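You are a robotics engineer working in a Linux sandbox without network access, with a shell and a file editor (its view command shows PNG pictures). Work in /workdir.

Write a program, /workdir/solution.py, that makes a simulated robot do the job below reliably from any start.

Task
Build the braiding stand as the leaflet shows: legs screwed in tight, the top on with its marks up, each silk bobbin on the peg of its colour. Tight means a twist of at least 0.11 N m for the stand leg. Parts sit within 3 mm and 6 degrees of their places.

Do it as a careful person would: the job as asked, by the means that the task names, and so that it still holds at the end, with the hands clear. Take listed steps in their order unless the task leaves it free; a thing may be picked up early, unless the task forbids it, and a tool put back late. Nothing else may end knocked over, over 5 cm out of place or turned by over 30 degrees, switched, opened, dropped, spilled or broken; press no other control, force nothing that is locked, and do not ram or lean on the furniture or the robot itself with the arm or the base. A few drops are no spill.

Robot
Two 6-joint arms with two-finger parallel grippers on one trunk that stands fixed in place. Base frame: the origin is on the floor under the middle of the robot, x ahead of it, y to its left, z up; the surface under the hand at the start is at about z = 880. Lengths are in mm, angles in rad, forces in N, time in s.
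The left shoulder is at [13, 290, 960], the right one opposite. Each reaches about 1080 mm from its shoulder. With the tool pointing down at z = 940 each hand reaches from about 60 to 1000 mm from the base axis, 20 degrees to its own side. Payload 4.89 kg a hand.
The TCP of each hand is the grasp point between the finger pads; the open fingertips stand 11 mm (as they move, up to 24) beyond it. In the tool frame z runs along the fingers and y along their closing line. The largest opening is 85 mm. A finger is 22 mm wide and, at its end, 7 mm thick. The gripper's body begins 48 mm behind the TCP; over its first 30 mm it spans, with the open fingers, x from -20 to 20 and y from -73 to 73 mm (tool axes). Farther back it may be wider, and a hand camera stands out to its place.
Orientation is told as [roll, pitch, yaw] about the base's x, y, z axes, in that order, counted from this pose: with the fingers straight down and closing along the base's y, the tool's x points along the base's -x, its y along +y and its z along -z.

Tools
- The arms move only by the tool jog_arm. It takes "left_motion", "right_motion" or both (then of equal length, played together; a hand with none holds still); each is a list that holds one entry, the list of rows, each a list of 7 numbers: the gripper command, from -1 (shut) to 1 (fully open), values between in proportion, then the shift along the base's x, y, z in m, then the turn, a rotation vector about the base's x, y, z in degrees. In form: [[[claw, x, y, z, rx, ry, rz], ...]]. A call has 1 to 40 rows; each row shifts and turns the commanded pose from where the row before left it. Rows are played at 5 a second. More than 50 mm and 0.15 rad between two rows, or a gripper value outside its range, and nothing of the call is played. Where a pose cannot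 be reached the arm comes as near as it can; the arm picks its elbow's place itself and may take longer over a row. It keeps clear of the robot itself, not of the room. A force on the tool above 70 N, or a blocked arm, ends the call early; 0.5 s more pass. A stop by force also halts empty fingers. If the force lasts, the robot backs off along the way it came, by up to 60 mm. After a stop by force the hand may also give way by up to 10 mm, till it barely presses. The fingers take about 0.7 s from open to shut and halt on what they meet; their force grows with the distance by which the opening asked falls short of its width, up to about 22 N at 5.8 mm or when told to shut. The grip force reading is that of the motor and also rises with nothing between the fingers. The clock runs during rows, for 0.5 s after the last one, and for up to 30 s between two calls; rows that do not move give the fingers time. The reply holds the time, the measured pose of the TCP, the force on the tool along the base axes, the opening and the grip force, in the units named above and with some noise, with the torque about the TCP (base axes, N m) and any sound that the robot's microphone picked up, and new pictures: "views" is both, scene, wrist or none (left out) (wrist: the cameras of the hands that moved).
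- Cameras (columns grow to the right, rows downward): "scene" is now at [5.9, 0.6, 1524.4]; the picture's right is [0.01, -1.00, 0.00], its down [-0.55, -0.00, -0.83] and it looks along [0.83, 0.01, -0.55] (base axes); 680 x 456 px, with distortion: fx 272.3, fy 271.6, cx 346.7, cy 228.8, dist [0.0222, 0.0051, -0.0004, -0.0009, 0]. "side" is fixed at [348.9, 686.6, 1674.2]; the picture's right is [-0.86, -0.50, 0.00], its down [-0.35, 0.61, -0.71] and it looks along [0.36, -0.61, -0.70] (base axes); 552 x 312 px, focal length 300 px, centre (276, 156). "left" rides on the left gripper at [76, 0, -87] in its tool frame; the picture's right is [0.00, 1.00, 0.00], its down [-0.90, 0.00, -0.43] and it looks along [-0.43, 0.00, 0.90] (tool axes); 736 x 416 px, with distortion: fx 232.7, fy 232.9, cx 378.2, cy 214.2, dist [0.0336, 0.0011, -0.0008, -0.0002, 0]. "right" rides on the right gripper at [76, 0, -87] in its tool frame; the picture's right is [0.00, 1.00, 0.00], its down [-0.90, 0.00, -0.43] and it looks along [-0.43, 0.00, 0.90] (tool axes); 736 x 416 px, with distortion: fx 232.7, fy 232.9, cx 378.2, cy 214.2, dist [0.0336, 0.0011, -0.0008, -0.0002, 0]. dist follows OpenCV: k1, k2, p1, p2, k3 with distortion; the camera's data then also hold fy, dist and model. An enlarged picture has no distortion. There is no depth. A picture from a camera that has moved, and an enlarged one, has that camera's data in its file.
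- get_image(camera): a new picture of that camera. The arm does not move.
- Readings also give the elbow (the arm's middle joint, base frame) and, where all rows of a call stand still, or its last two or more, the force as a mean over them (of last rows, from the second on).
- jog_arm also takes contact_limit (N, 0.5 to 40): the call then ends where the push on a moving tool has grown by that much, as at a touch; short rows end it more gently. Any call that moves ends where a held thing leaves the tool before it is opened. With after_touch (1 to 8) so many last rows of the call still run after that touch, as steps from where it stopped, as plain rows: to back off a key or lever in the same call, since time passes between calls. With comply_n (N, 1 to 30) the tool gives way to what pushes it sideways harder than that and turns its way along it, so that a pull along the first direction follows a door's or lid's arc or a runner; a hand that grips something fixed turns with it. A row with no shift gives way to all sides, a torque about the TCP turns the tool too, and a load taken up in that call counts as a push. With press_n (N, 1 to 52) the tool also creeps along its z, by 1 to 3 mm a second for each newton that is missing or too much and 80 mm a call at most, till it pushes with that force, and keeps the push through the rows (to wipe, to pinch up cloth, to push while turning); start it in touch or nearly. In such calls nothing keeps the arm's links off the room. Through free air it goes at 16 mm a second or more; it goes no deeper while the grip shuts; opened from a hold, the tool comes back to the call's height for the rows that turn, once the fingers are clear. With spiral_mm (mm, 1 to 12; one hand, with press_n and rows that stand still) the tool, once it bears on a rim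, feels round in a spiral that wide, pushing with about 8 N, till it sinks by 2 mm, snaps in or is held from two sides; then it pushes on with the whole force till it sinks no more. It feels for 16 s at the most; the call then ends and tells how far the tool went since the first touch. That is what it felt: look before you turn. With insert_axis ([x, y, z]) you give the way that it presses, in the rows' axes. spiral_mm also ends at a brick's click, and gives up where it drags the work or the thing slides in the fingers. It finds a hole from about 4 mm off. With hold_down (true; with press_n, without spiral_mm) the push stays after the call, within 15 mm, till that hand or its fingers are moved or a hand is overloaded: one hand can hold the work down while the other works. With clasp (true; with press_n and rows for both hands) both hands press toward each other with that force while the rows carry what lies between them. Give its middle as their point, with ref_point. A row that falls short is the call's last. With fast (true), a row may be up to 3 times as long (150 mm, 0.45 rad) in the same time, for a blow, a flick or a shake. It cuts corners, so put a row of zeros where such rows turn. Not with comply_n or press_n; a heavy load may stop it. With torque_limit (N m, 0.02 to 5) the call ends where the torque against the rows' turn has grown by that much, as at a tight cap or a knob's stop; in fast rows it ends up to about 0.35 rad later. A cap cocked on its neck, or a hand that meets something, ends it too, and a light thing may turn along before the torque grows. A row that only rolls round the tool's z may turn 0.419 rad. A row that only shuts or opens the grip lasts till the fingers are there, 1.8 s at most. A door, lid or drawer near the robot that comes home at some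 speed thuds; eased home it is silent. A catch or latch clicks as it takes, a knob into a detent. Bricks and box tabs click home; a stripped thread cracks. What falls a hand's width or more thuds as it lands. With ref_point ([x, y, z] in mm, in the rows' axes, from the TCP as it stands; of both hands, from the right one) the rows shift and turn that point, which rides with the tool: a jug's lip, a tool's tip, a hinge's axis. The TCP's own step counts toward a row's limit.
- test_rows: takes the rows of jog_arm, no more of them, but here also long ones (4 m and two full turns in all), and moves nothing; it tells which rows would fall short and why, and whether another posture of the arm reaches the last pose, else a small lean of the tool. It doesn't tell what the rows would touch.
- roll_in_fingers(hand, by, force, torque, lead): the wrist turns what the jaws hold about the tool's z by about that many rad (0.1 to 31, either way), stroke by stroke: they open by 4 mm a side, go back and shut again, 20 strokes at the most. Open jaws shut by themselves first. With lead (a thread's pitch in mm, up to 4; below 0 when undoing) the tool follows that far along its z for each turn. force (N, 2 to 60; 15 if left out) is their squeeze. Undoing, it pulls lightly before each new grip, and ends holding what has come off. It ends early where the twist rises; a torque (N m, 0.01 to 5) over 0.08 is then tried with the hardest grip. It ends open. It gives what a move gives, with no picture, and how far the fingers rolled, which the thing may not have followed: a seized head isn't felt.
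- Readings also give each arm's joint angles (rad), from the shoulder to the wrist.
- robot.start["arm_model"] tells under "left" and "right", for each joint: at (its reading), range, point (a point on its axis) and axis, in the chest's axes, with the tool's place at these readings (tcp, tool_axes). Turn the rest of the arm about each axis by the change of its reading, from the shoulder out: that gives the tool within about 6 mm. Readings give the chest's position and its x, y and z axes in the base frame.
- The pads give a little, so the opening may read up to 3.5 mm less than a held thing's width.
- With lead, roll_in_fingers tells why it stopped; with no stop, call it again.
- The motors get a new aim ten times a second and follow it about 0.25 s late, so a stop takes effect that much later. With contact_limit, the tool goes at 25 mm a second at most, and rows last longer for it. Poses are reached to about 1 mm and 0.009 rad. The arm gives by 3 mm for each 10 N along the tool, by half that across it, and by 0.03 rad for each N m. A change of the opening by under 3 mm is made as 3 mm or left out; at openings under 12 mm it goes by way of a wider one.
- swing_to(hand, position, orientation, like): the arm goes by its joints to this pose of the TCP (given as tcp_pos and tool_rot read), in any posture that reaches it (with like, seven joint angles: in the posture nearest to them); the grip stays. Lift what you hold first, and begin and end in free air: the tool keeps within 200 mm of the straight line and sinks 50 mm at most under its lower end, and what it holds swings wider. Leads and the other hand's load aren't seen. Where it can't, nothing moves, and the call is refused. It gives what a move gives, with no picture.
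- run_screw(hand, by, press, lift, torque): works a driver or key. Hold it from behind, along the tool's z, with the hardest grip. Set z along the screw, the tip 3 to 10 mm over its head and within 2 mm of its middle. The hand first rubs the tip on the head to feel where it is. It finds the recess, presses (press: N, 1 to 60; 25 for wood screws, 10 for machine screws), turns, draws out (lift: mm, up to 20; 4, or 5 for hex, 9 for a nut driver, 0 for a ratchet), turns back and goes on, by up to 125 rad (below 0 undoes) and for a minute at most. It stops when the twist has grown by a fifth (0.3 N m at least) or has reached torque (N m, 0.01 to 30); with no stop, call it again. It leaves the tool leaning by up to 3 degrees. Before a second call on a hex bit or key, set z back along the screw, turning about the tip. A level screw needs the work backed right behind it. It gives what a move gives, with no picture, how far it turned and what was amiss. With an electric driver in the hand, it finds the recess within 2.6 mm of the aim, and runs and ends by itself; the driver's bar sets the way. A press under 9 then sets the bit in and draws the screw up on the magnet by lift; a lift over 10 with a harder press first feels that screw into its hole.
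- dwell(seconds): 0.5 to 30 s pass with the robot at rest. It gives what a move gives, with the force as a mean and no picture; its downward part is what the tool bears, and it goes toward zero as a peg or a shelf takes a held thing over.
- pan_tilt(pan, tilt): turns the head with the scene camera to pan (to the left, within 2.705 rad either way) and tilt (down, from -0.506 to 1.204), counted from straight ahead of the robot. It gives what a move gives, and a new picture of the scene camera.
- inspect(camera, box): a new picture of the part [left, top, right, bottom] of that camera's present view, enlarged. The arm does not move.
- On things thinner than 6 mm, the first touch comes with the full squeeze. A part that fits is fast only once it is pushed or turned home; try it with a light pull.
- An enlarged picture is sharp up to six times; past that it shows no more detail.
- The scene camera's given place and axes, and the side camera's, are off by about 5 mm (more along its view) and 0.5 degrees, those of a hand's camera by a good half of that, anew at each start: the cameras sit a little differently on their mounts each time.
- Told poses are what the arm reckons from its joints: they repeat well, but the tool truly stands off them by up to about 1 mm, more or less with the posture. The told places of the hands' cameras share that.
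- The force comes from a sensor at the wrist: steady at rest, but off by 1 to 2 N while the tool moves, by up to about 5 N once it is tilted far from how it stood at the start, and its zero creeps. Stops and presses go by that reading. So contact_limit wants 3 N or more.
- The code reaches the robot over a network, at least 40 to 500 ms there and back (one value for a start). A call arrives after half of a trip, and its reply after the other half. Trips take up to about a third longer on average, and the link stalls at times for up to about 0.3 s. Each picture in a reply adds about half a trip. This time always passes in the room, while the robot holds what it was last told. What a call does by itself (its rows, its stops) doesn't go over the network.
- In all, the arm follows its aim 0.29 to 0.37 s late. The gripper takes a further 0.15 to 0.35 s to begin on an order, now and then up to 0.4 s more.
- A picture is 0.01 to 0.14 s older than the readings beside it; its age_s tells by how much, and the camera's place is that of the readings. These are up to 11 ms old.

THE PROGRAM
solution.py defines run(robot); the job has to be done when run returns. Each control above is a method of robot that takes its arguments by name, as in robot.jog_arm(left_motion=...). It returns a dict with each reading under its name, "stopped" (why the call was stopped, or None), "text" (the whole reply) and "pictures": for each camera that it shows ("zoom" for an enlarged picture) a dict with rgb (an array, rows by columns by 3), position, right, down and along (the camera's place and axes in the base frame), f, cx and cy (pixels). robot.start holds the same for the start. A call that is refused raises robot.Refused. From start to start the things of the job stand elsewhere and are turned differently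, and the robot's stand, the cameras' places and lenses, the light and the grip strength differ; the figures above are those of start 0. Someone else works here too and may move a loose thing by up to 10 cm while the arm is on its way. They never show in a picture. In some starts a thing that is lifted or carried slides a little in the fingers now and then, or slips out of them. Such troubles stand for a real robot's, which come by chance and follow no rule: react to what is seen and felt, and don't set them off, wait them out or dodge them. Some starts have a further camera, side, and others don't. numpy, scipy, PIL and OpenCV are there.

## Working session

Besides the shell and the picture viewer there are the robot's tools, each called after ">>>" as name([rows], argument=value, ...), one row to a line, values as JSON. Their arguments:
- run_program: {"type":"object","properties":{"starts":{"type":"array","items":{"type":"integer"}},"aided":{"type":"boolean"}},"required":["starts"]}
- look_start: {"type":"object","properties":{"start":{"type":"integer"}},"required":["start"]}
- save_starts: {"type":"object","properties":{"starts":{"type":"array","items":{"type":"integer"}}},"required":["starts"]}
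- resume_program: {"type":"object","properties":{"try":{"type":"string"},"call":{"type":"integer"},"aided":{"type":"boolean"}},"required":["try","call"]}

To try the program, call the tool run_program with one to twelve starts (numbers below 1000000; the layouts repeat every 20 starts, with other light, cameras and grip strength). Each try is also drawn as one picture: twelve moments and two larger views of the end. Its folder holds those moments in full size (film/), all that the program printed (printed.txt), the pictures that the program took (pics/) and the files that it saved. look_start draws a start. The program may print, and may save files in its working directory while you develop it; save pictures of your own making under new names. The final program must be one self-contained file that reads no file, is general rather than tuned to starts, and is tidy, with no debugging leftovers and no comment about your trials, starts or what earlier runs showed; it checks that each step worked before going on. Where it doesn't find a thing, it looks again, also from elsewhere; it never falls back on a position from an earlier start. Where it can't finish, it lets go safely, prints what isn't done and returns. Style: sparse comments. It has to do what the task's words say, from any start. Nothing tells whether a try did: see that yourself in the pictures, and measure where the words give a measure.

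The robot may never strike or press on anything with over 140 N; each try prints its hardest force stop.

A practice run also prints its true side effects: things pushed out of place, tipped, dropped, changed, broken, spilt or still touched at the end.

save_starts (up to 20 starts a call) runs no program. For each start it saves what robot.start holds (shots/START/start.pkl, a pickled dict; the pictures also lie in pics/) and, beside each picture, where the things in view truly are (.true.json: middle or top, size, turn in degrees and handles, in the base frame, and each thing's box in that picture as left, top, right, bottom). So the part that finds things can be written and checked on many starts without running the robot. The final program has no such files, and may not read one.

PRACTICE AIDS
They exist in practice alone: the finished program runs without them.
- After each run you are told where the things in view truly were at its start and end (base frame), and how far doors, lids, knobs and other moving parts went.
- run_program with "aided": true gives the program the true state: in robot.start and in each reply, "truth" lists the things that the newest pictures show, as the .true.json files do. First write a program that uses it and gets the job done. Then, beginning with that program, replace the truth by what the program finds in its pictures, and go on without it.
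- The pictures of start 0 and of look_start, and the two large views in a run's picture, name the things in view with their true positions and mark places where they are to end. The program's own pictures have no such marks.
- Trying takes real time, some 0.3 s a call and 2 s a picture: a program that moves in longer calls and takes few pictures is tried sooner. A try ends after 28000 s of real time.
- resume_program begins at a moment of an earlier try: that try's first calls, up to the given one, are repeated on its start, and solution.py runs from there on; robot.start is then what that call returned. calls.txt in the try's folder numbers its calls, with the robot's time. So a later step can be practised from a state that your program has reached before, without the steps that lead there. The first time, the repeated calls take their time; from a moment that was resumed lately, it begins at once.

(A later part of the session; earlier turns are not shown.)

```bash
cd /workdir && cat src/c_*.py src/d_*.py
```

```text
# ---------------------------------------------------------------- seeing

def camera_pose(picture):
    return Pose(picture['position'], np.transpose([picture[k] for k in ('right', 'down', 'along')]))


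class View:
    """A picture with its camera. mount corrects the told camera pose, in the camera's own axes."""

    def __init__(self, picture, mount):
        self.image = cv2.GaussianBlur(picture['rgb'].astype(np.float32), (0, 0), 0.8)
        self.size = np.array(self.image.shape[1::-1])
        self.told = camera_pose(picture)
        self.focal = np.array([picture['f'], picture.get('fy', picture['f'])])
        self.middle = np.array([picture['cx'], picture['cy']])
        self.dist = picture.get('dist')
        self.clear = np.ones(self.image.shape[:2], np.float32)
        self.maps = {}
        self.correct(mount)

    def correct(self, mount):
        self.eye = self.told @ Pose(mount[:3], turn(mount[3:]))

    def project(self, points):
        local = self.eye.local(points)
        xy = np.clip(local[..., :2] / np.maximum(local[..., 2:], 1), -4, 4)
        if self.dist is not None:
            k1, k2, p1, p2, k3 = self.dist
            x, y = xy[..., 0], xy[..., 1]
            r2 = x * x + y * y
            radial = 1 + r2 * (k1 + r2 * (k2 + r2 * k3))
            xy = np.stack([x * radial + 2 * p1 * x * y + p2 * (r2 + 2 * x * x),
                           y * radial + 2 * p2 * x * y + p1 * (r2 + 2 * y * y)], -1)
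        return xy * self.focal + self.middle

    def sample(self, image, uv):
        grid = uv.reshape(len(uv), -1, 2).astype(np.float32)
        return cv2.remap(image, grid, None, cv2.INTER_LINEAR).reshape(uv.shape[:-1] + image.shape[2:])

    def without(self, spheres):
        """This view with all that the spheres cover left out."""
        view = copy.copy(self)
        view.clear = self.clear.copy()
        spheres = spheres[self.eye.local(spheres[:, :3])[:, 2] > spheres[:, 3] + 8]
        rays = unit(spheres[:, :3] - self.eye.t)
        across = unit(np.cross(rays, self.eye.R[:, 0]))
        discs = heading(circle(12)) @ np.stack([across, np.cross(rays, across), rays], 1)
        for edge in self.project(spheres[:, None, :3] + discs * spheres[:, None, 3:]):
            cv2.fillConvexPoly(view.clear, np.round(edge).astype(np.int32), 0)
        return view

    def colour(self, name):
        """How much each pixel looks like the named material, from 0 to 1."""
        if 'hsv' not in self.maps:
            self.maps['hsv'] = cv2.split(cv2.cvtColor(self.image, cv2.COLOR_RGB2HSV))
        if name not in self.maps:
            hue, saturation, value = self.maps['hsv']
            if ' ' in name:
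                share = np.maximum(*map(self.colour, name.split()))
            elif name in ('hole', 'pale'):
                wood = self.colour('dark')
                around = cv2.blur(value * wood, (61, 61)) / (cv2.blur(wood, (61, 61)) + 1e-3) + 1
                share = (0.85 - value / around) * 4 if name == 'hole' else (value / around - 1.04) * 6
            else:
                centre, tolerance, least, most = COLOURS[name]
                share = np.minimum((tolerance - np.abs(wrap(hue - centre, 360))) / 3,
                                   np.minimum(saturation - least, most - saturation) / 0.06)
                share = np.minimum(share + 0.5, (value - 15) / 15)
            self.maps[name] = np.clip(share, 0, 1).astype(np.float32)
        return self.maps[name]

    def contours(self, blur):
        """The edges round each pixel as a vector: twice the angle of their normal, and their strength."""
        if blur not in self.maps:
            gx, gy = (cv2.Sobel(self.image, cv2.CV_32F, *order, scale=0.25) for order in ((1, 0), (0, 1)))
            xx, xy, yy = (cv2.blur((a * b).sum(2), (3, 3)) for a, b in ((gx, gx), (gx, gy), (gy, gy)))
            field = np.dstack([xx - yy, 2 * xy]) / (xx + yy + 60)[..., None]
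            self.maps[blur] = cv2.GaussianBlur(field, (0, 0), blur) * blur ** 0.5
        return self.maps[blur]

    def edges(self, points, tangents, reach):
        """Looks across an expected outline for edges within reach (mm).
        Gives the pixels per mm of shift, the offsets, their weights and which points are in sight."""
        uv = self.project(points)
        jacobian = np.stack([self.project(points + 0.1 * axis) - uv for axis in np.eye(3)], -1) * 10
        along = unit((jacobian @ tangents[..., None])[..., 0])
        across = along[:, ::-1] * [1, -1]
        gain = (across[:, None] @ jacobian)[:, 0]
        span = np.maximum(reach * length(gain), 2.5)
        steps = np.linspace(-1, 1, 25)
        probes = uv[:, None] + (steps * span[:, None])[..., None] * across[:, None]
        gap = np.maximum(1, span / 12)[:, None, None] * across[:, None]
        contrast = length(sum(self.sample(self.image, probes + gap + k * along[:, None])
                              - self.sample(self.image, probes - gap + k * along[:, None]) for k in (-1.5, 0, 1.5)) / 3)
        before, here, after = contrast[:, :-2], contrast[:, 1:-1], contrast[:, 2:]
        peaks = here * (here > before) * (here >= after)
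        best = np.arange(len(uv)), (np.sqrt(peaks) * np.exp(-steps[1:-1] ** 2)).argmax(1)
        fraction = 0.5 * (before - after)[best] / np.minimum((before - 2 * here + after)[best], -1e-3)
        offset = (steps[1:-1][best[1]] + np.clip(fraction, -1, 1) / 12) * span
        seen = self.sample(self.clear, probes[:, ::12]).min(1) > 0.99
        weight = seen * np.clip((peaks[best] - 4) / 12, 0, 1) / (1 + (3 * offset / span) ** 2) ** 2
        return gain, offset, weight, seen


def likeness(views, part, t, R, skin=None):
    """How well the colours agree with the part at each of many poses: about 0.9 if so, 0.5 if out of sight."""
    skin = skin or part.skin
    total = 0
    for colour, mode, points, normals in skin:
        placed = t[:, None] + points @ R.transpose(0, 2, 1)
        agreed = sighted = unseen = 0
        for view in views:
            eye = np.einsum('nji,nj->ni', R, view.eye.t - t)
            facing = (eye @ normals.T - (points * normals).sum(1)) / length(eye - part.middle)[:, None]
            weight = np.abs(facing) < 0.25 if mode == AROUND else np.clip(5 * facing - 0.4, 0, 1)
            uv = view.project(placed)
            hit = view.sample(view.colour(colour), uv)
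            seen = weight * view.sample(view.clear, uv)
            agreed = agreed + (seen * (hit if mode == IS else 1 - hit)).sum(1)
            sighted = sighted + seen.sum(1)
            unseen = np.maximum(unseen, 0.06 * weight.sum(1) + 0.1)
        total = total + np.log(0.08 + 0.92 * (agreed + 0.5 * unseen) / (sighted + unseen))
    return np.exp(total / len(skin))


def edginess(view, part, guess, t, R):
    """How much of the part's outline runs near edges, at each of many poses that are close to the guess."""
    points, tangents = part.outline(guess.local(view.eye.t))
    along = view.project(guess(points + 0.1 * tangents)) - view.project(guess(points))
    expected = -heading(2 * np.arctan2(along[:, 1], along[:, 0]))[:, :2]
    blur = int(np.clip(0.5 + 0.35 * part.reaches[0] * view.focal[0] / length(guess(part.middle) - view.eye.t), 1, 12))
    uv = view.project(t[:, None] + points @ R.transpose(0, 2, 1))
    return ((view.sample(view.contours(blur), uv) * expected).sum(2) * view.sample(view.clear, uv)).mean(1)


def nudged(pose, frame, change):
    """The pose after shifts and turns that are given in the axes of frame and about its origin."""
    R = turn(change[..., 3:] @ frame.R.T)
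    return frame.t + change[..., :3] @ frame.R.T + R @ (pose.t - frame.t), R @ pose.R


def match_roughly(views, part, guess, doubt, frame):
    """An evolutionary search around the guess for the pose that fits the colours and edges best."""
    trials = RANDOM.normal(size=(400, 6))
    trials[0] = 0
    for step in 0.6 * 0.65 ** np.arange(9):
        t, R = nudged(guess, frame, trials * doubt)
        fitness = likeness(views, part, t, R) + np.mean([edginess(view, part, guess, t, R) for view in views], 0)
        best = trials[np.argsort(0.002 * (trials ** 2).sum(1) - fitness)[:10]]
        trials = np.r_[best, np.repeat(best, 10, 0) + step * RANDOM.normal(size=(100, 6))]
    return best[0] * doubt


def match_edges(views, part, guess, doubt, frame, change, reaches, mount=None, mount_doubt=0):
    """Fits the outline to the pictures; a mount that is given is fitted with it, in place.
    Gives the change of pose and how well it is borne out by edges, from 0 to 1."""
    x = np.r_[change, np.zeros(6)]
    prior = 1 / (np.r_[doubt, np.zeros(6) + mount_doubt] + 1e-6) ** 2
    first_mount = None if mount is None else mount.copy()
    for reach in np.repeat(reaches, 2):
        pose = Pose(*nudged(guess, frame, x[:6]))
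        H, b, sighted, agreed = np.diag(prior), -prior * x, 0, 0
        for view in views:
            points, tangents = part.outline(pose.local(view.eye.t))
            points = pose(points)
            gain, offset, weight, seen = view.edges(points, tangents @ pose.R.T, reach)
            A = np.c_[gain @ frame.R, np.cross(points - frame(x[:3]), gain) @ frame.R,
                      -gain @ view.told.R, -np.cross(points - view.eye.t, gain) @ view.told.R]
            sighted, agreed = sighted + seen.sum(), agreed + np.sqrt(weight).sum()
            weight = weight / (1 + (0.2 * length(gain)) ** 2)
            H, b = H + A.T @ (A * weight[:, None]), b + A.T @ (weight * offset)
        x += np.linalg.solve(H, b)
        if mount is not None:
            mount[:] = first_mount + x[6:]
            for view in views:
                view.correct(mount)
    return x[:6], agreed / max(sighted, 40)


def spread(shift, height, tilt=0.0, yaw=0.0):
    return np.array([shift, shift, height, tilt, tilt, yaw])


def locate(views, part, guess, doubt, frame=None, tries=6):
    """The part's pose near a guess, with a score from 0 to 1."""
    frame = frame or Pose(guess(part.middle))
    rough = match_roughly(views, part, guess, doubt, frame)
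    scatter = RANDOM.normal(size=(tries, 6)) * np.minimum(0.6 * doubt, spread(1, 1.2, 0.01, 0.01) * part.reaches[0])
    scatter[:2] = 0
    fits = []
    for k in range(tries):
        change = scatter[k] + rough * (k != 1)
        change, support = match_edges(views, part, guess, doubt, frame, change, part.reaches)
        pose = Pose(*nudged(guess, frame, change))
        if part.marks:
            turned = pose.R @ turn(np.outer(np.radians(np.arange(-45, 45)), Z))
            scores = likeness(views, part, np.tile(pose.t, (len(turned), 1)), turned, part.marks)
            pose = Pose(pose.t, turned[scores.argmax()])
            change, support = match_edges(views, part, pose, doubt, frame, np.zeros(6), (2.5, 1.5, 0.8))
            pose = Pose(*nudged(pose, frame, change))
        fits.append((likeness(views, part, pose.t[None], pose.R[None])[0], support, pose))
    colours, support, pose = max(fits, key=lambda fit: fit[0] * (0.05 + fit[1]) ** 2)
    return pose, np.sqrt(colours * support)


def detect(view, part, floor, count=3):
    """Rough poses of the part anywhere in the picture, as if it rested at the height of floor."""
    grid = np.mgrid[290:1020:part.step, -700:850:part.step, 0:1].reshape(3, -1).T + Z * floor
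    uv = view.project(grid)
    grid = grid[((uv > -40) & (uv < view.size + 40)).all(1)]
    if not len(grid):
        return []
    scale = view.focal[0] / length(grid.mean(0) - view.eye.t)
    box = 2 * int(scale * part.step) + 1
    nearby = cv2.blur(view.colour(part.colour) * view.clear, (box, box))
    found = []
    for R, height in part.rests:
        amount = sum(view.sample(nearby, view.project(grid + Z * height + R @ point)) for point in part.probes)
        order = np.argsort(-amount)[:min(800, (amount > 0.15 * len(part.probes)).sum())]
        if len(order):
            origins = grid[order] + Z * height - R @ part.middle
            scores = likeness([view], part, origins, np.broadcast_to(R, (len(order), 3, 3)))
            found += [(scores[i], Pose(origins[i], R)) for i in np.argsort(-scores)[:40]]
    poses = []
    for score, pose in sorted(found, key=lambda item: -item[0]):
        if score > 0.4 and all(length(pose(part.middle) - other(part.middle)) > 2.5 * part.step for other in poses):
            poses.append(pose)
            if len(poses) == count:
                break
    return poses


class Camera:
    def __init__(self, robot, name):
        picture = robot.start['pictures'][name]
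        self.robot, self.name = robot, name
        self.size = np.array(picture['rgb'].shape[1::-1])
        self.focal, self.middle = picture['f'], np.array([picture['cx'], picture['cy']])
        self.mount = np.zeros(6)

    def wide(self):
        return View(self.robot.get_image(camera=self.name)['pictures'][self.name], self.mount)

    def close(self, eye, points, margin):
        """An enlarged view of these points from the camera's present pose, eye."""
        local = eye.local(np.atleast_2d(points))
        depth = np.maximum(local[:, 2:], 20)
        low, high = (np.clip((local[:, :2] + side * margin) / depth * self.focal + self.middle, 0, self.size)
                     for side in (-1, 1))
        low, high = low.min(0), high.max(0)
        half = self.size / 2 * np.clip(((high - low) / self.size).max(), 1 / 6, 0.98)
        centre = np.clip((low + high) / 2, half, self.size - half)
        box = [int(edge) for edge in (*(centre - half), *(centre + half))]
        return View(self.robot.inspect(camera=self.name, box=box)['pictures']['zoom'], self.mount)


# ---------------------------------------------------------------- arms and paths

TWIST = 2.95


def hand_balls(opening):
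    """Spheres that cover the gripper and its camera, in the tool frame."""
    half = opening / 2
    tip = np.sqrt(57.5 ** 2 - (half - 5.7) ** 2) - 33
    finger = np.array([(x, half + 3.7, tip - back, 4) for x in (-7.5, 0, 7.5) for back in (3, 12, 22, 33)]
                      + [(0, half + 7.5, tip - back, 7.5) for back in (14, 25, 35)]
                      + [(x, half + y, tip - back, 12) for x in (-8, 8) for y, back in ((8, 47), (20, 50))]
                      + [(0, half / 2 + 35, tip / 2 - 60, 15), (0, 47, -76, 19), (0, 22, -75, 21)])
    body = [(0, 0, -105, 42), (0, 0, -140, 46), (0, 0, -175, 48), (0, 0, -210, 50),
            (78, 0, -97, 23), (52, 0, -115, 20), (-40, 0, -95, 25), (-40, 0, -115, 25)]
    return np.r_[finger, finger * [1, -1, 1, 1], body]


def carried(spheres, t, R):
    """The spheres at each of many poses."""
    centres = t[:, None] + spheres[:, :3] @ R.transpose(0, 2, 1)
    return np.concatenate([centres, np.broadcast_to(spheres[:, 3:], centres.shape[:2] + (1,))], -1)


def placed(spheres, pose):
    return np.c_[pose(spheres[:, :3]), spheres[:, 3]]


def gaps(spheres, obstacles, far=50):
    """The clearance, up to far, between each set of spheres and each obstacle."""
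    result = np.full((len(spheres), len(obstacles)), float(far))
    low = (spheres[..., :3] - spheres[..., 3:]).min(0)
    high = (spheres[..., :3] + spheres[..., 3:]).max(0)
    for k, (pose, half) in enumerate(obstacles):
        extent = np.abs(pose.R) @ half[[0, -2, -1]] + far
        near = spheres[:, ((low < pose.t + extent) & (high > pose.t - extent)).all(1)]
        if near.size:
            p = np.abs(pose.local(near[..., :3]))
            d = (p if len(half) == 3 else np.stack([length(p[..., :2]), p[..., 2]], -1)) - half
            distance = length(np.maximum(d, 0)) + np.minimum(d.max(-1), 0) - near[..., 3]
            result[:, k] = np.minimum(distance.min(1), far)
    return result


def unpack(states):
    """Tool poses from states: position, lean about x and y, and yaw."""
    return states[:, :3], turn(states[:, 3:] * [1, 1, 0]) @ turn(states[:, 3:] * Z) @ DOWN


def sweep(states):
    """Roughly how far the hand's parts travel between these states."""
    steps = np.diff(states, axis=0)
    return np.maximum(length(steps[:, :3]), 130 * length(steps[:, 3:]))


def resample(states, spans):
    """States spread evenly, at most one unit apart, along a line whose pieces have these spans."""
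    marks = np.r_[0, np.cumsum(spans + 1e-9)]
    stops = np.linspace(0, marks[-1], int(np.ceil(marks[-1])) + 1)
    return np.stack([np.interp(stops, marks, column) for column in states.T], 1)


def waypoints(a, b, count=130):
    """States that a way from a to b might pass: close round each of them, and scattered between."""
    shifts = [Z * rise for rise in (25, 50, 85, 130, 190)]
    shifts += [(heading(angle) + Z * slope) * far for angle in circle(10) for far, slope in ((40, 1), (70, 0.3), (110, 1))]
    shifts = np.c_[shifts, np.zeros((len(shifts), 3))]
    progress = RANDOM.uniform(-0.1, 1.1, (count, 1)) + RANDOM.normal(size=(count, 2)).repeat(3, 1) * 0.2
    between = a + (b - a) * np.clip(progress, 0, 1)
    between[:, :2] += RANDOM.normal(size=(count, 2)) * 130
    between[:, 2] += RANDOM.uniform(0, 230, count)
    return np.r_[a + shifts, b + shifts, between]


def shortest_way(states, passable, height_cost):
    """A* from the first state to the second; a step is tested only when its turn has come."""
    steps = states[:, None] - states
    distance = np.maximum(length(steps[..., :3]), 130 * length(steps[..., 3:]))
    height = (states[:, None, 2] + states[:, 2]) / 2 - states[:, 2].min()
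    cost = distance * (1 + height_cost * height) + 20
    ways, spent, queue = {}, {}, [(0, 0, 0)]
    for _ in range(1500):
        while queue and queue[0][1] in ways:
            heapq.heappop(queue)
        if not queue:
            break
        _, node, parent = heapq.heappop(queue)
        if node == 0 or passable(states[parent], states[node]):
            ways[node], spent[node] = ways.get(parent, []) + [node], spent.get(parent, 0) + cost[parent, node]
            if node == 1:
                return states[ways[node]]
            for other in set(range(len(states))) - set(ways):
                heapq.heappush(queue, (spent[node] + cost[node, other] + 1.2 * distance[other, 1], other, node))
    return None


class Arm:
    def __init__(self, root):
        self.root = np.array(root, float)
        self.side = np.sign(root[1])

    def solve(self, t, R):
        """For tool poses: the reach to spare, the wrist's twist, the arm's bearing and spheres for its links."""
        wrist = t - 242 * R[..., 2]
        out = wrist - self.root
        bearing = np.arctan2(out[:, 1], out[:, 0]) + self.side * np.arcsin(134 / np.maximum(length(out[:, :2]), 134))
        across = heading(bearing + np.pi / 2)
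        back = unit(np.cross(across, R[..., 2]))
        twist = np.arctan2((np.cross(R[..., 0], back) * R[..., 2]).sum(1), (R[..., 0] * back).sum(1))
        knuckle = wrist + 100 * back
        forearm = knuckle + self.side * 134 * across
        links = np.stack([wrist, knuckle, (knuckle + forearm) / 2, forearm], 1)
        spheres = np.concatenate([links, np.full((len(t), 4, 1), 62)], -1)
        return 817 - length(forearm - self.root), twist, bearing, spheres

    def twist(self, pose):
        return self.solve(pose.t[None], pose.R[None])[1][0]

    def state(self, pose):
        lean = swing(-Z, pose.axis)
        _, twist, bearing, _ = self.solve(pose.t[None], pose.R[None])
        about = twist[0] + bearing[0]
        return np.r_[pose.t, rotvec(lean)[:2], about + wrap(Pose(0, lean.T @ pose.R @ DOWN).yaw - about)]

    def strain(self, t, R, spheres, obstacles, clutter, rise):
        """What it costs to come straight down to these tool poses from rise above; infinite where it can't be done."""
        cost = np.zeros(len(t))
        for lift in np.linspace(0, rise, 5):
            fit = np.flatnonzero(np.isfinite(cost) & (R[:, 2, 2] < -0.5))
            spare, twist, _, links = self.solve(t[fit] + Z * lift, R[fit])
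            able = (spare > 5) & (np.abs(twist) < TWIST)
            fit, worst = fit[able], np.full(len(t), np.inf)
            if len(fit):
                body = np.concatenate([carried(spheres, t[fit] + Z * lift, R[fit]), links[able]], 1)
                gap = gaps(body, obstacles, 16)
                here = (((16 - gap) / 6) ** 2).sum(1) + (16 - gaps(body, clutter, 16)).sum(1) / 40
                worst[fit] = np.where(gap.min(1) > 0.8, here + np.clip(6 - spare[able] / 15, 0, 6), np.inf)
            cost = np.maximum(cost, worst)
        return cost

    def route(self, start, goal, spheres, obstacles, loaded):
        """Tool poses, one for each row, that lead round the obstacles; None if no way is found."""
        def inspect(states):
            t, R = unpack(states)
            spare, twist, bearing, links = self.solve(t, R)
            unwound = np.abs(twist + bearing - states[:, 5]) < 2
            able = (spare > 2) & (np.abs(twist) < 3.03) & unwound
            return able, gaps(np.concatenate([carried(spheres, t, R), links], 1), obstacles)

        def free(states):
            able, gap = inspect(states)
            return able & (gap >= needed).all(1)

        def passable(a, b):
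            way = np.array([a, b])
            return all(free(resample(way, sweep(way) / stride + 0.5)).all() for stride in (50, 7))

        ends = np.array([self.state(start), self.state(goal)])
        for margin in (24, 10):
            needed = np.minimum(margin, inspect(ends)[1].min(0) - 1)
            stops = waypoints(*ends)
            way = shortest_way(np.r_[ends, stops[free(stops)]], passable, loaded / 300)
            if way is not None:
                states = resample(way, sweep(way) / 7)
                stride = np.clip(8 + 0.8 * inspect(states)[1].min(1), 8, 32 if loaded else 45)
                spans = np.maximum(sweep(states) / stride[1:], length(np.diff(states[:, 3:], axis=0)) / 0.125)
                return [Pose(t, R) for t, R in zip(*unpack(resample(states, spans)[1:]))]
        return None
```

```bash
cd /workdir && cat src/e_*.py src/f_*.py
```

```text
# ---------------------------------------------------------------- hands

class Trouble(Exception):
    """Something went wrong that a new attempt may mend."""


class Hand:
    """pose is where the tool is and aim where it was told to be; grip is the pose of its load in the tool frame."""

    def __init__(self, robot, name):
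        start = robot.start
        self.robot, self.name = robot, name
        self.arm = Arm(np.add(start['chest position'], start['arm_model'][name]['point'][0]))
        self.camera = Camera(robot, name)
        self.load = self.grip = None
        self.read(start)
        self.aim, self.opening = self.pose, self.width
        self.eye = self.pose.inv() @ camera_pose(start['pictures'][name])
        self.rest = Pose([330, 520 * self.arm.side, 1200], DOWN)

    def read(self, reply):
        self.width = reply[self.name + '_grip_width']
        self.force, self.torque = (np.array(reply[self.name + key]) for key in ('_force', '_torque'))
        R = Rotation.from_euler('xyz', reply[self.name + '_tool_rot']).as_matrix() @ DOWN
        self.stand(Pose(reply[self.name + '_tcp_pos'], R))

    def stand(self, pose):
        self.pose = pose
        if self.load:
            self.load.pose = pose @ self.grip

    def hold(self, part):
        self.load, self.grip = part, self.pose.inv() @ part.pose

    def play(self, poses, **limits):
        """Goes through the poses, one to a row, and tells why it stopped early, if it did."""
        claw = np.clip(self.opening / 42.5 - 1, -1, 1)
        rows = [[float(v) for v in (claw, *(b.t - a.t) / 1000, *np.degrees(rotvec(b.R @ a.R.T)))]
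                for a, b in zip([self.aim, *poses], poses)]
        self.aim, stopped = poses[-1], None
        while rows and not stopped:
            reply = self.robot.jog_arm(**{self.name + '_motion': [rows[:40]]}, **limits)
            rows, stopped = rows[40:], reply['stopped']
            self.read(reply)
        if stopped or length(self.pose.t - self.aim.t) > 5:
            self.aim = self.pose
        if self.load and self.width < self.load.grasp.width - 7:
            self.read(self.robot.dwell(seconds=1))
            if self.width < 6:
                part, self.load = self.load, None
                part.lose()
                raise Trouble(f'the {part.name} slipped out of the fingers')
        return stopped

    def line(self, start, goal, stride):
        change = rotvec(goal.R @ start.R.T)
        rows = int(max(length(goal.t - start.t) / stride, length(change) / 0.1)) + 1
        return [Pose(start.t + (goal.t - start.t) * k / rows, turn(change * k / rows) @ start.R)
                for k in range(1, rows + 1)]

    def slide(self, goal, stride=15):
        return self.play(self.line(self.aim, goal, stride))

    def lower(self, goal, force, beyond=0):
        """Comes straight down to goal, or a little beyond, unless something is in the way.
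        Gives the height that is left."""
        above = goal + Z * (self.aim.t[2] - goal.t[2])
        last = goal + Z * min(8, above.t[2] - goal.t[2])
        self.play(self.line(self.aim, above, 4) + self.line(above, last, 5) + self.line(last, goal + -Z * beyond, 3),
                  contact_limit=force)
        return self.pose.t[2] - goal.t[2]

    def fingers(self, opening):
        self.opening = opening
        return self.play([self.aim] * 2)

    def look(self, points=None, margin=0):
        """A view from the hand's camera with the gripper left out; enlarged, if points are given."""
        view = self.camera.wide() if points is None else self.camera.close(self.pose @ self.eye, points, margin)
        self.stand(view.told @ self.eye.inv())
        self.aim = self.pose
        return view.without(placed(hand_balls(self.width), self.pose))


# ---------------------------------------------------------------- the work place

class Bench:
    """Knows where things are, finds them again and moves the hands among them."""

    def __init__(self, robot):
        self.robot = robot
        self.hands = [Hand(robot, 'left'), Hand(robot, 'right')]
        self.scene = Camera(robot, 'scene')
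        self.scene_eye = camera_pose(robot.start['pictures']['scene'])
        self.base, self.board, self.leaflet, self.top = Base(), Board(), Leaflet(), Top()
        self.legs = [Leg() for _ in Base.holes]
        self.bobbins = [Bobbin(colour) for colour in SILKS]
        self.loose = [*self.legs, self.top, *self.bobbins]

    @property
    def mat(self):
        return self.board.pose.t[2] if self.board.pose else 892.0

    def floor(self, point):
        """The height of what lies under a point."""
        for part, centre, half in ((self.base, 0 * Z, [70, 130]), (self.board, Board.rack, [22, 115]),
                                   (self.board, 0 * Z, [148, 441])):
            if part.pose and (np.abs(part.pose.local(point) - centre)[:2] < half).all():
                return part.pose(centre)[2]
        return self.mat - Board.thickness

    def holder(self, part):
        return next((hand for hand in self.hands if hand.load is part), None)

    def obstacles(self, but=None):
        table = Pose([1000, 0, self.mat - Board.thickness - 50]), np.array([700, 1200, 50.0])
        return [table] + [solid for part in (self.board, self.leaflet, self.base, *self.loose)
                          if part.pose and part is not but and not self.holder(part) for solid in part.obstacles()]

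    def clutter(self):
        """Beside and behind the board lie things that aren't known."""
        zones = [([0, 760, 0], [500, 300, 90.0]), ([0, -760, 0], [500, 300, 150.0]), ([470, 0, 0], [300, 500, 70.0])]
        return [(self.board.pose @ Pose(centre), np.array(half)) for centre, half in zones] if self.board.pose else []

    # moving

    def move(self, hand, goal, opening=None):
        for other in self.hands:
            if other is not hand and goal is not hand.rest:
                self.park(other)
        if opening is not None:
            hand.opening = opening
        spheres = hand_balls(max(hand.width, hand.opening))
        if hand.load:
            sagged = Pose(-20 * hand.aim.R[2]) @ hand.grip
            spheres = np.r_[spheres, placed(hand.load.balls, hand.grip), placed(hand.load.balls, sagged)]
        if length(goal.t - hand.aim.t) < 0.5 and length(rotvec(goal.R @ hand.aim.R.T)) < 0.005:
            poses = [goal]
        else:
            poses = hand.arm.route(hand.aim, goal, spheres, self.obstacles() + self.clutter(), bool(hand.load))
        if not poses:
            raise Trouble(f'no free way for the {hand.name} hand')
        stopped = hand.play(poses)
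        if stopped or length(hand.pose.t - goal.t) > 5:
            raise Trouble(f'the {hand.name} hand fell short: {stopped}')

    def park(self, hand):
        if length(hand.aim.t - hand.rest.t) > 5:
            self.move(hand, hand.rest)

    def point_camera(self, hand, target, R, distance):
        """Brings the hand's camera to look at target, if the hand fits there."""
        pose = Pose(target - R @ (hand.eye.t + distance * np.array([-0.17, 0, 0.985])), R)
        spheres = hand_balls(max(hand.width, hand.opening)) + [0, 0, 0, 15]
        if np.isinf(hand.arm.strain(pose.t[None], R[None], spheres, self.obstacles(), [], 0)[0]):
            return False
        self.move(hand, pose)
        return True

    # seeing

    def unblocked(self, view, part, near=True):
        """The view without the other parts that may stand in front of this one."""
        spheres = np.concatenate([placed(other.balls, other.pose) for other in self.loose
                                  if other.pose and other is not part] + [np.zeros((0, 4))])
        if near and len(part.balls):
            lowest = part.pose(part.balls[:, :3])[:, 2].min() - 5
            within = length(spheres[:, :3] - view.eye.t) < length(part.centre - view.eye.t) + part.radius / 2
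            spheres = spheres[within & (spheres[:, 2] > lowest)]
        return view.without(spheres + [0, 0, 0, 2.5])

    def refit(self, part, views, *doubts, frame=None, enough=0.6):
        """Corrects the part's pose from these views, with one doubt after another until the fit is sure.
        False if it isn't seen near there."""
        views, best = [self.unblocked(view, part) for view in views], None
        for doubt in doubts:
            pose, score = locate(views, part, part.pose, doubt, frame)
            if score > enough:
                best, enough = pose, score + 0.02
            if score > 0.8:
                break
        if best:
            self.put(part, best)
        return bool(best)

    def put(self, part, pose):
        part.pose, part.sought = pose, False
        hand = self.holder(part)
        if hand:
            hand.hold(part)
        if part is self.base:
            for other in self.loose:
                if other.seat:
                    other.pose = pose @ other.seat

    def seek(self, part, views):
        """Searches these views for a lost part. A likely pose needs less evidence than an odd one."""
        fits = []
        for view in views:
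            view = self.unblocked(view, part, near=False)
            if part.taken_from:
                pose, score = locate([view], part, part.taken_from, spread(3, 1, 0.01, 0.02))
                fits.append((pose, score + 0.05))
            for pose in detect(view, part, self.mat):
                centre = pose(part.middle)
                if self.leaflet.pose and self.leaflet.hides(view.eye.t, centre):
                    continue
                if part is self.base:
                    fits.append(locate([view], part, pose, spread(10, 2, 0, 0.15), tries=3))
                    continue
                ray = centre - view.eye.t
                pose += ray / ray[2] * (self.floor(centre) - self.mat)
                if pose.tilt < 0.1:
                    fits.append(locate([view], part, pose, spread(6, 2), tries=3))
                pose, score = locate([view], part, pose, spread(7, 7, 0.2, 0.2), tries=3)
                fits.append((pose, score - 0.06))
        pose, score = max(fits, key=lambda fit: fit[1], default=(None, 0))
        if score > 0.68:
            self.put(part, pose)
        return score > 0.68

    def tile(self, point):
        return self.scene.close(self.scene_eye, point, 170)

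    def turn_head(self, point):
        offset = point - self.scene_eye.t
        reply = self.robot.pan_tilt(pan=float(np.arctan2(offset[1], offset[0])),
                                    tilt=float(np.arctan2(-offset[2], length(offset[:2]))))
        self.scene_eye = camera_pose(reply['pictures']['scene'])

    def outlooks(self, near):
        """Views of the table from one place after another, those close to near first."""
        for hand in self.hands:
            if length(hand.aim.t - hand.rest.t) > 5:
                yield hand.look()
                self.park(hand)
        spots = sorted((np.array([x, y, self.mat + 20]) for x in (450, 740) for y in (-450, -180, 90, 360, 630)),
                       key=lambda spot: length(spot - near))
        yield self.tile(near)
        for spot in spots:
            yield self.tile(spot)
        for spot in [near] + spots:
            hand = self.hands[int(spot[1] < 60)]
            for yaw, lean in ((0, -25), (1.6 * hand.arm.side, -10), (0, 10), (0, -45)):
                if self.point_camera(hand, spot * [1, 1, 0] + Z * self.mat, (level(0, yaw) @ slant(0, lean)).R, 380):
                    yield hand.look()
                    break

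    def find(self, part):
        part.sought = True
        if not any(self.seek(part, [view]) for view in self.outlooks(part.last_seen)):
            raise Trouble(f'the {part.name} is nowhere to be seen')

    def sight(self, hand, part):
        """Measures a part that is expected before this hand's camera; one that isn't there is searched for."""
        doubts = [spread(5, 2, part.wobble)] * int(part.pose.tilt < 0.08) + [spread(6, 6, 0.1, 0.1)] * 2
        if not self.refit(part, [hand.look(part.pose(part.balls[:, :3]), 25)], *doubts):
            part.lose()
            self.find(part)

    def sight_base(self, views):
        if not (self.refit(self.base, views, spread(3, 0.7, 0, 0.02), enough=0.58)
                or self.refit(self.base, views, spread(12, 1, 0, 0.12))):
            self.base.lose()
            self.find(self.base)

    def sight_load(self, hand):
        """Measures how the load sits in the fingers now: as before, slid down, or turned as well."""
        part = hand.load
        frame = Pose(hand.pose.t, swing(hand.pose.axis, -Z) @ hand.pose.R)
        doubts = np.array([[1.5, 1, 2, 0.01, 0.02, 1], [1.5, 1, 14, 0.01, 0.02, 1], [5, 1.5, 10, 0.03, 0.15, 5]])
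        doubts[:, 5] *= part.twisting
        if not (self.refit(part, [hand.look(part.pose(part.balls[:, :3]), 22)], *doubts, frame=frame)
                or self.refit(part, [hand.look()], *doubts, *2 * doubts[1:], *2 * doubts[1:], frame=frame, enough=0.52)):
            raise Trouble(f'the {part.name} is not seen in the fingers')

    # the first look

    def calibrate(self, hand):
        """Finds how the hand's camera sits, from the base as seen from three sides."""
        side, views = hand.arm.side, []
        for choices in ([(0, -15, 260), (0, -30, 280)], [(-1.75, 25, 230), (-1.75, 0, 260), (-1.75, -20, 280)],
                        [(0.5, 0, 230), (0.5, -20, 260)]):
            if any(self.point_camera(hand, self.base.pose.t, (level(0, side * yaw) @ slant(0, lean)).R, distance)
                   for yaw, lean, distance in choices):
                views.append(self.unblocked(hand.look(self.base.pose.t, 125), self.base))
        fits = [locate([view], self.base, self.base.pose, spread(8, 5, 0, 0.03), tries=3) for view in views]
        if len(fits) < 2 or min(score for _, score in fits) < 0.5:
            raise Trouble(f'the {hand.name} camera does not see the base')
        guess = Pose(np.mean([pose.t for pose, _ in fits], 0), fits[0][0].R)
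        doubt, frame = spread(8, 5, 0, 0.03), Pose(guess.t)
        change, support = match_edges(views, self.base, guess, doubt, frame, np.zeros(6), (8, 6, 4, 2, 1, 0.6),
                                      hand.camera.mount, spread(4, 4, 0.01, 0.01))
        if support < 0.6:
            hand.camera.mount[:] = 0
            raise Trouble(f'the views of the {hand.name} camera do not agree')
        self.put(self.base, Pose(*nudged(guess, frame, change)))

    def map_out(self, tiles, whole):
        """Places the board and the leaflet, and the parts that show at once."""
        base, board, leaflet = self.base, self.board, self.leaflet
        guess = board.pose or level(base.pose.t + [50, 30, 0])
        guess += Z * (base.pose.t[2] - Base.thickness - guess.t[2])
        board.pose = locate(tiles + whole, board, guess, spread(8 if board.pose else 60, 0.2, 0, 0.06), tries=4)[0]
        leaflet.pose = locate(tiles + whole, leaflet, board.pose @ Pose([164, -150, -Board.thickness]),
                              np.array([3, 70, 0.5, 0, 0, 0.01]), tries=4)[0]
        for leg, slot in zip(self.legs, Board.slots):
            leg.pose = board.pose @ Pose(slot)
        for part in (self.top, *self.bobbins):
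            if not (part.pose and self.refit(part, tiles, spread(6, 3, 0.15 * (part.pose.tilt > 0.1), 0.1))):
                part.lose()
                self.seek(part, tiles)

    def survey(self):
        for hand in self.hands:
            self.park(hand)
        self.turn_head(np.array([650, 80, 900.0]))
        whole = [self.scene.wide()]
        self.base.lose()
        if not self.seek(self.base, whole):
            self.find(self.base)
        tiles = [self.tile(self.base.pose.t + [100, y, 30]) for y in (300, 0, -300)]
        self.refit(self.base, tiles, spread(5, 2, 0, 0.05))
        self.map_out(tiles, whole)
        rough = self.base.pose
        for hand in self.hands:
            self.calibrate(hand)
        offset = self.base.pose.t - rough.t
        if length(offset) > 25:
            raise Trouble('the base has moved')
        self.scene.mount[:3] += offset @ self.scene_eye.R
        for view in tiles + whole:
            view.correct(self.scene.mount)
        match_edges(tiles + whole, self.base, self.base.pose, spread(0.3, 0.3), self.base.pose, np.zeros(6),
                    (4, 2.5, 1.5, 1), self.scene.mount, spread(4, 6, 0.01, 0.01))
        for part in (self.board, self.top, *self.bobbins):
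            if part.pose:
                part.pose += offset
        self.map_out(tiles, whole)
```

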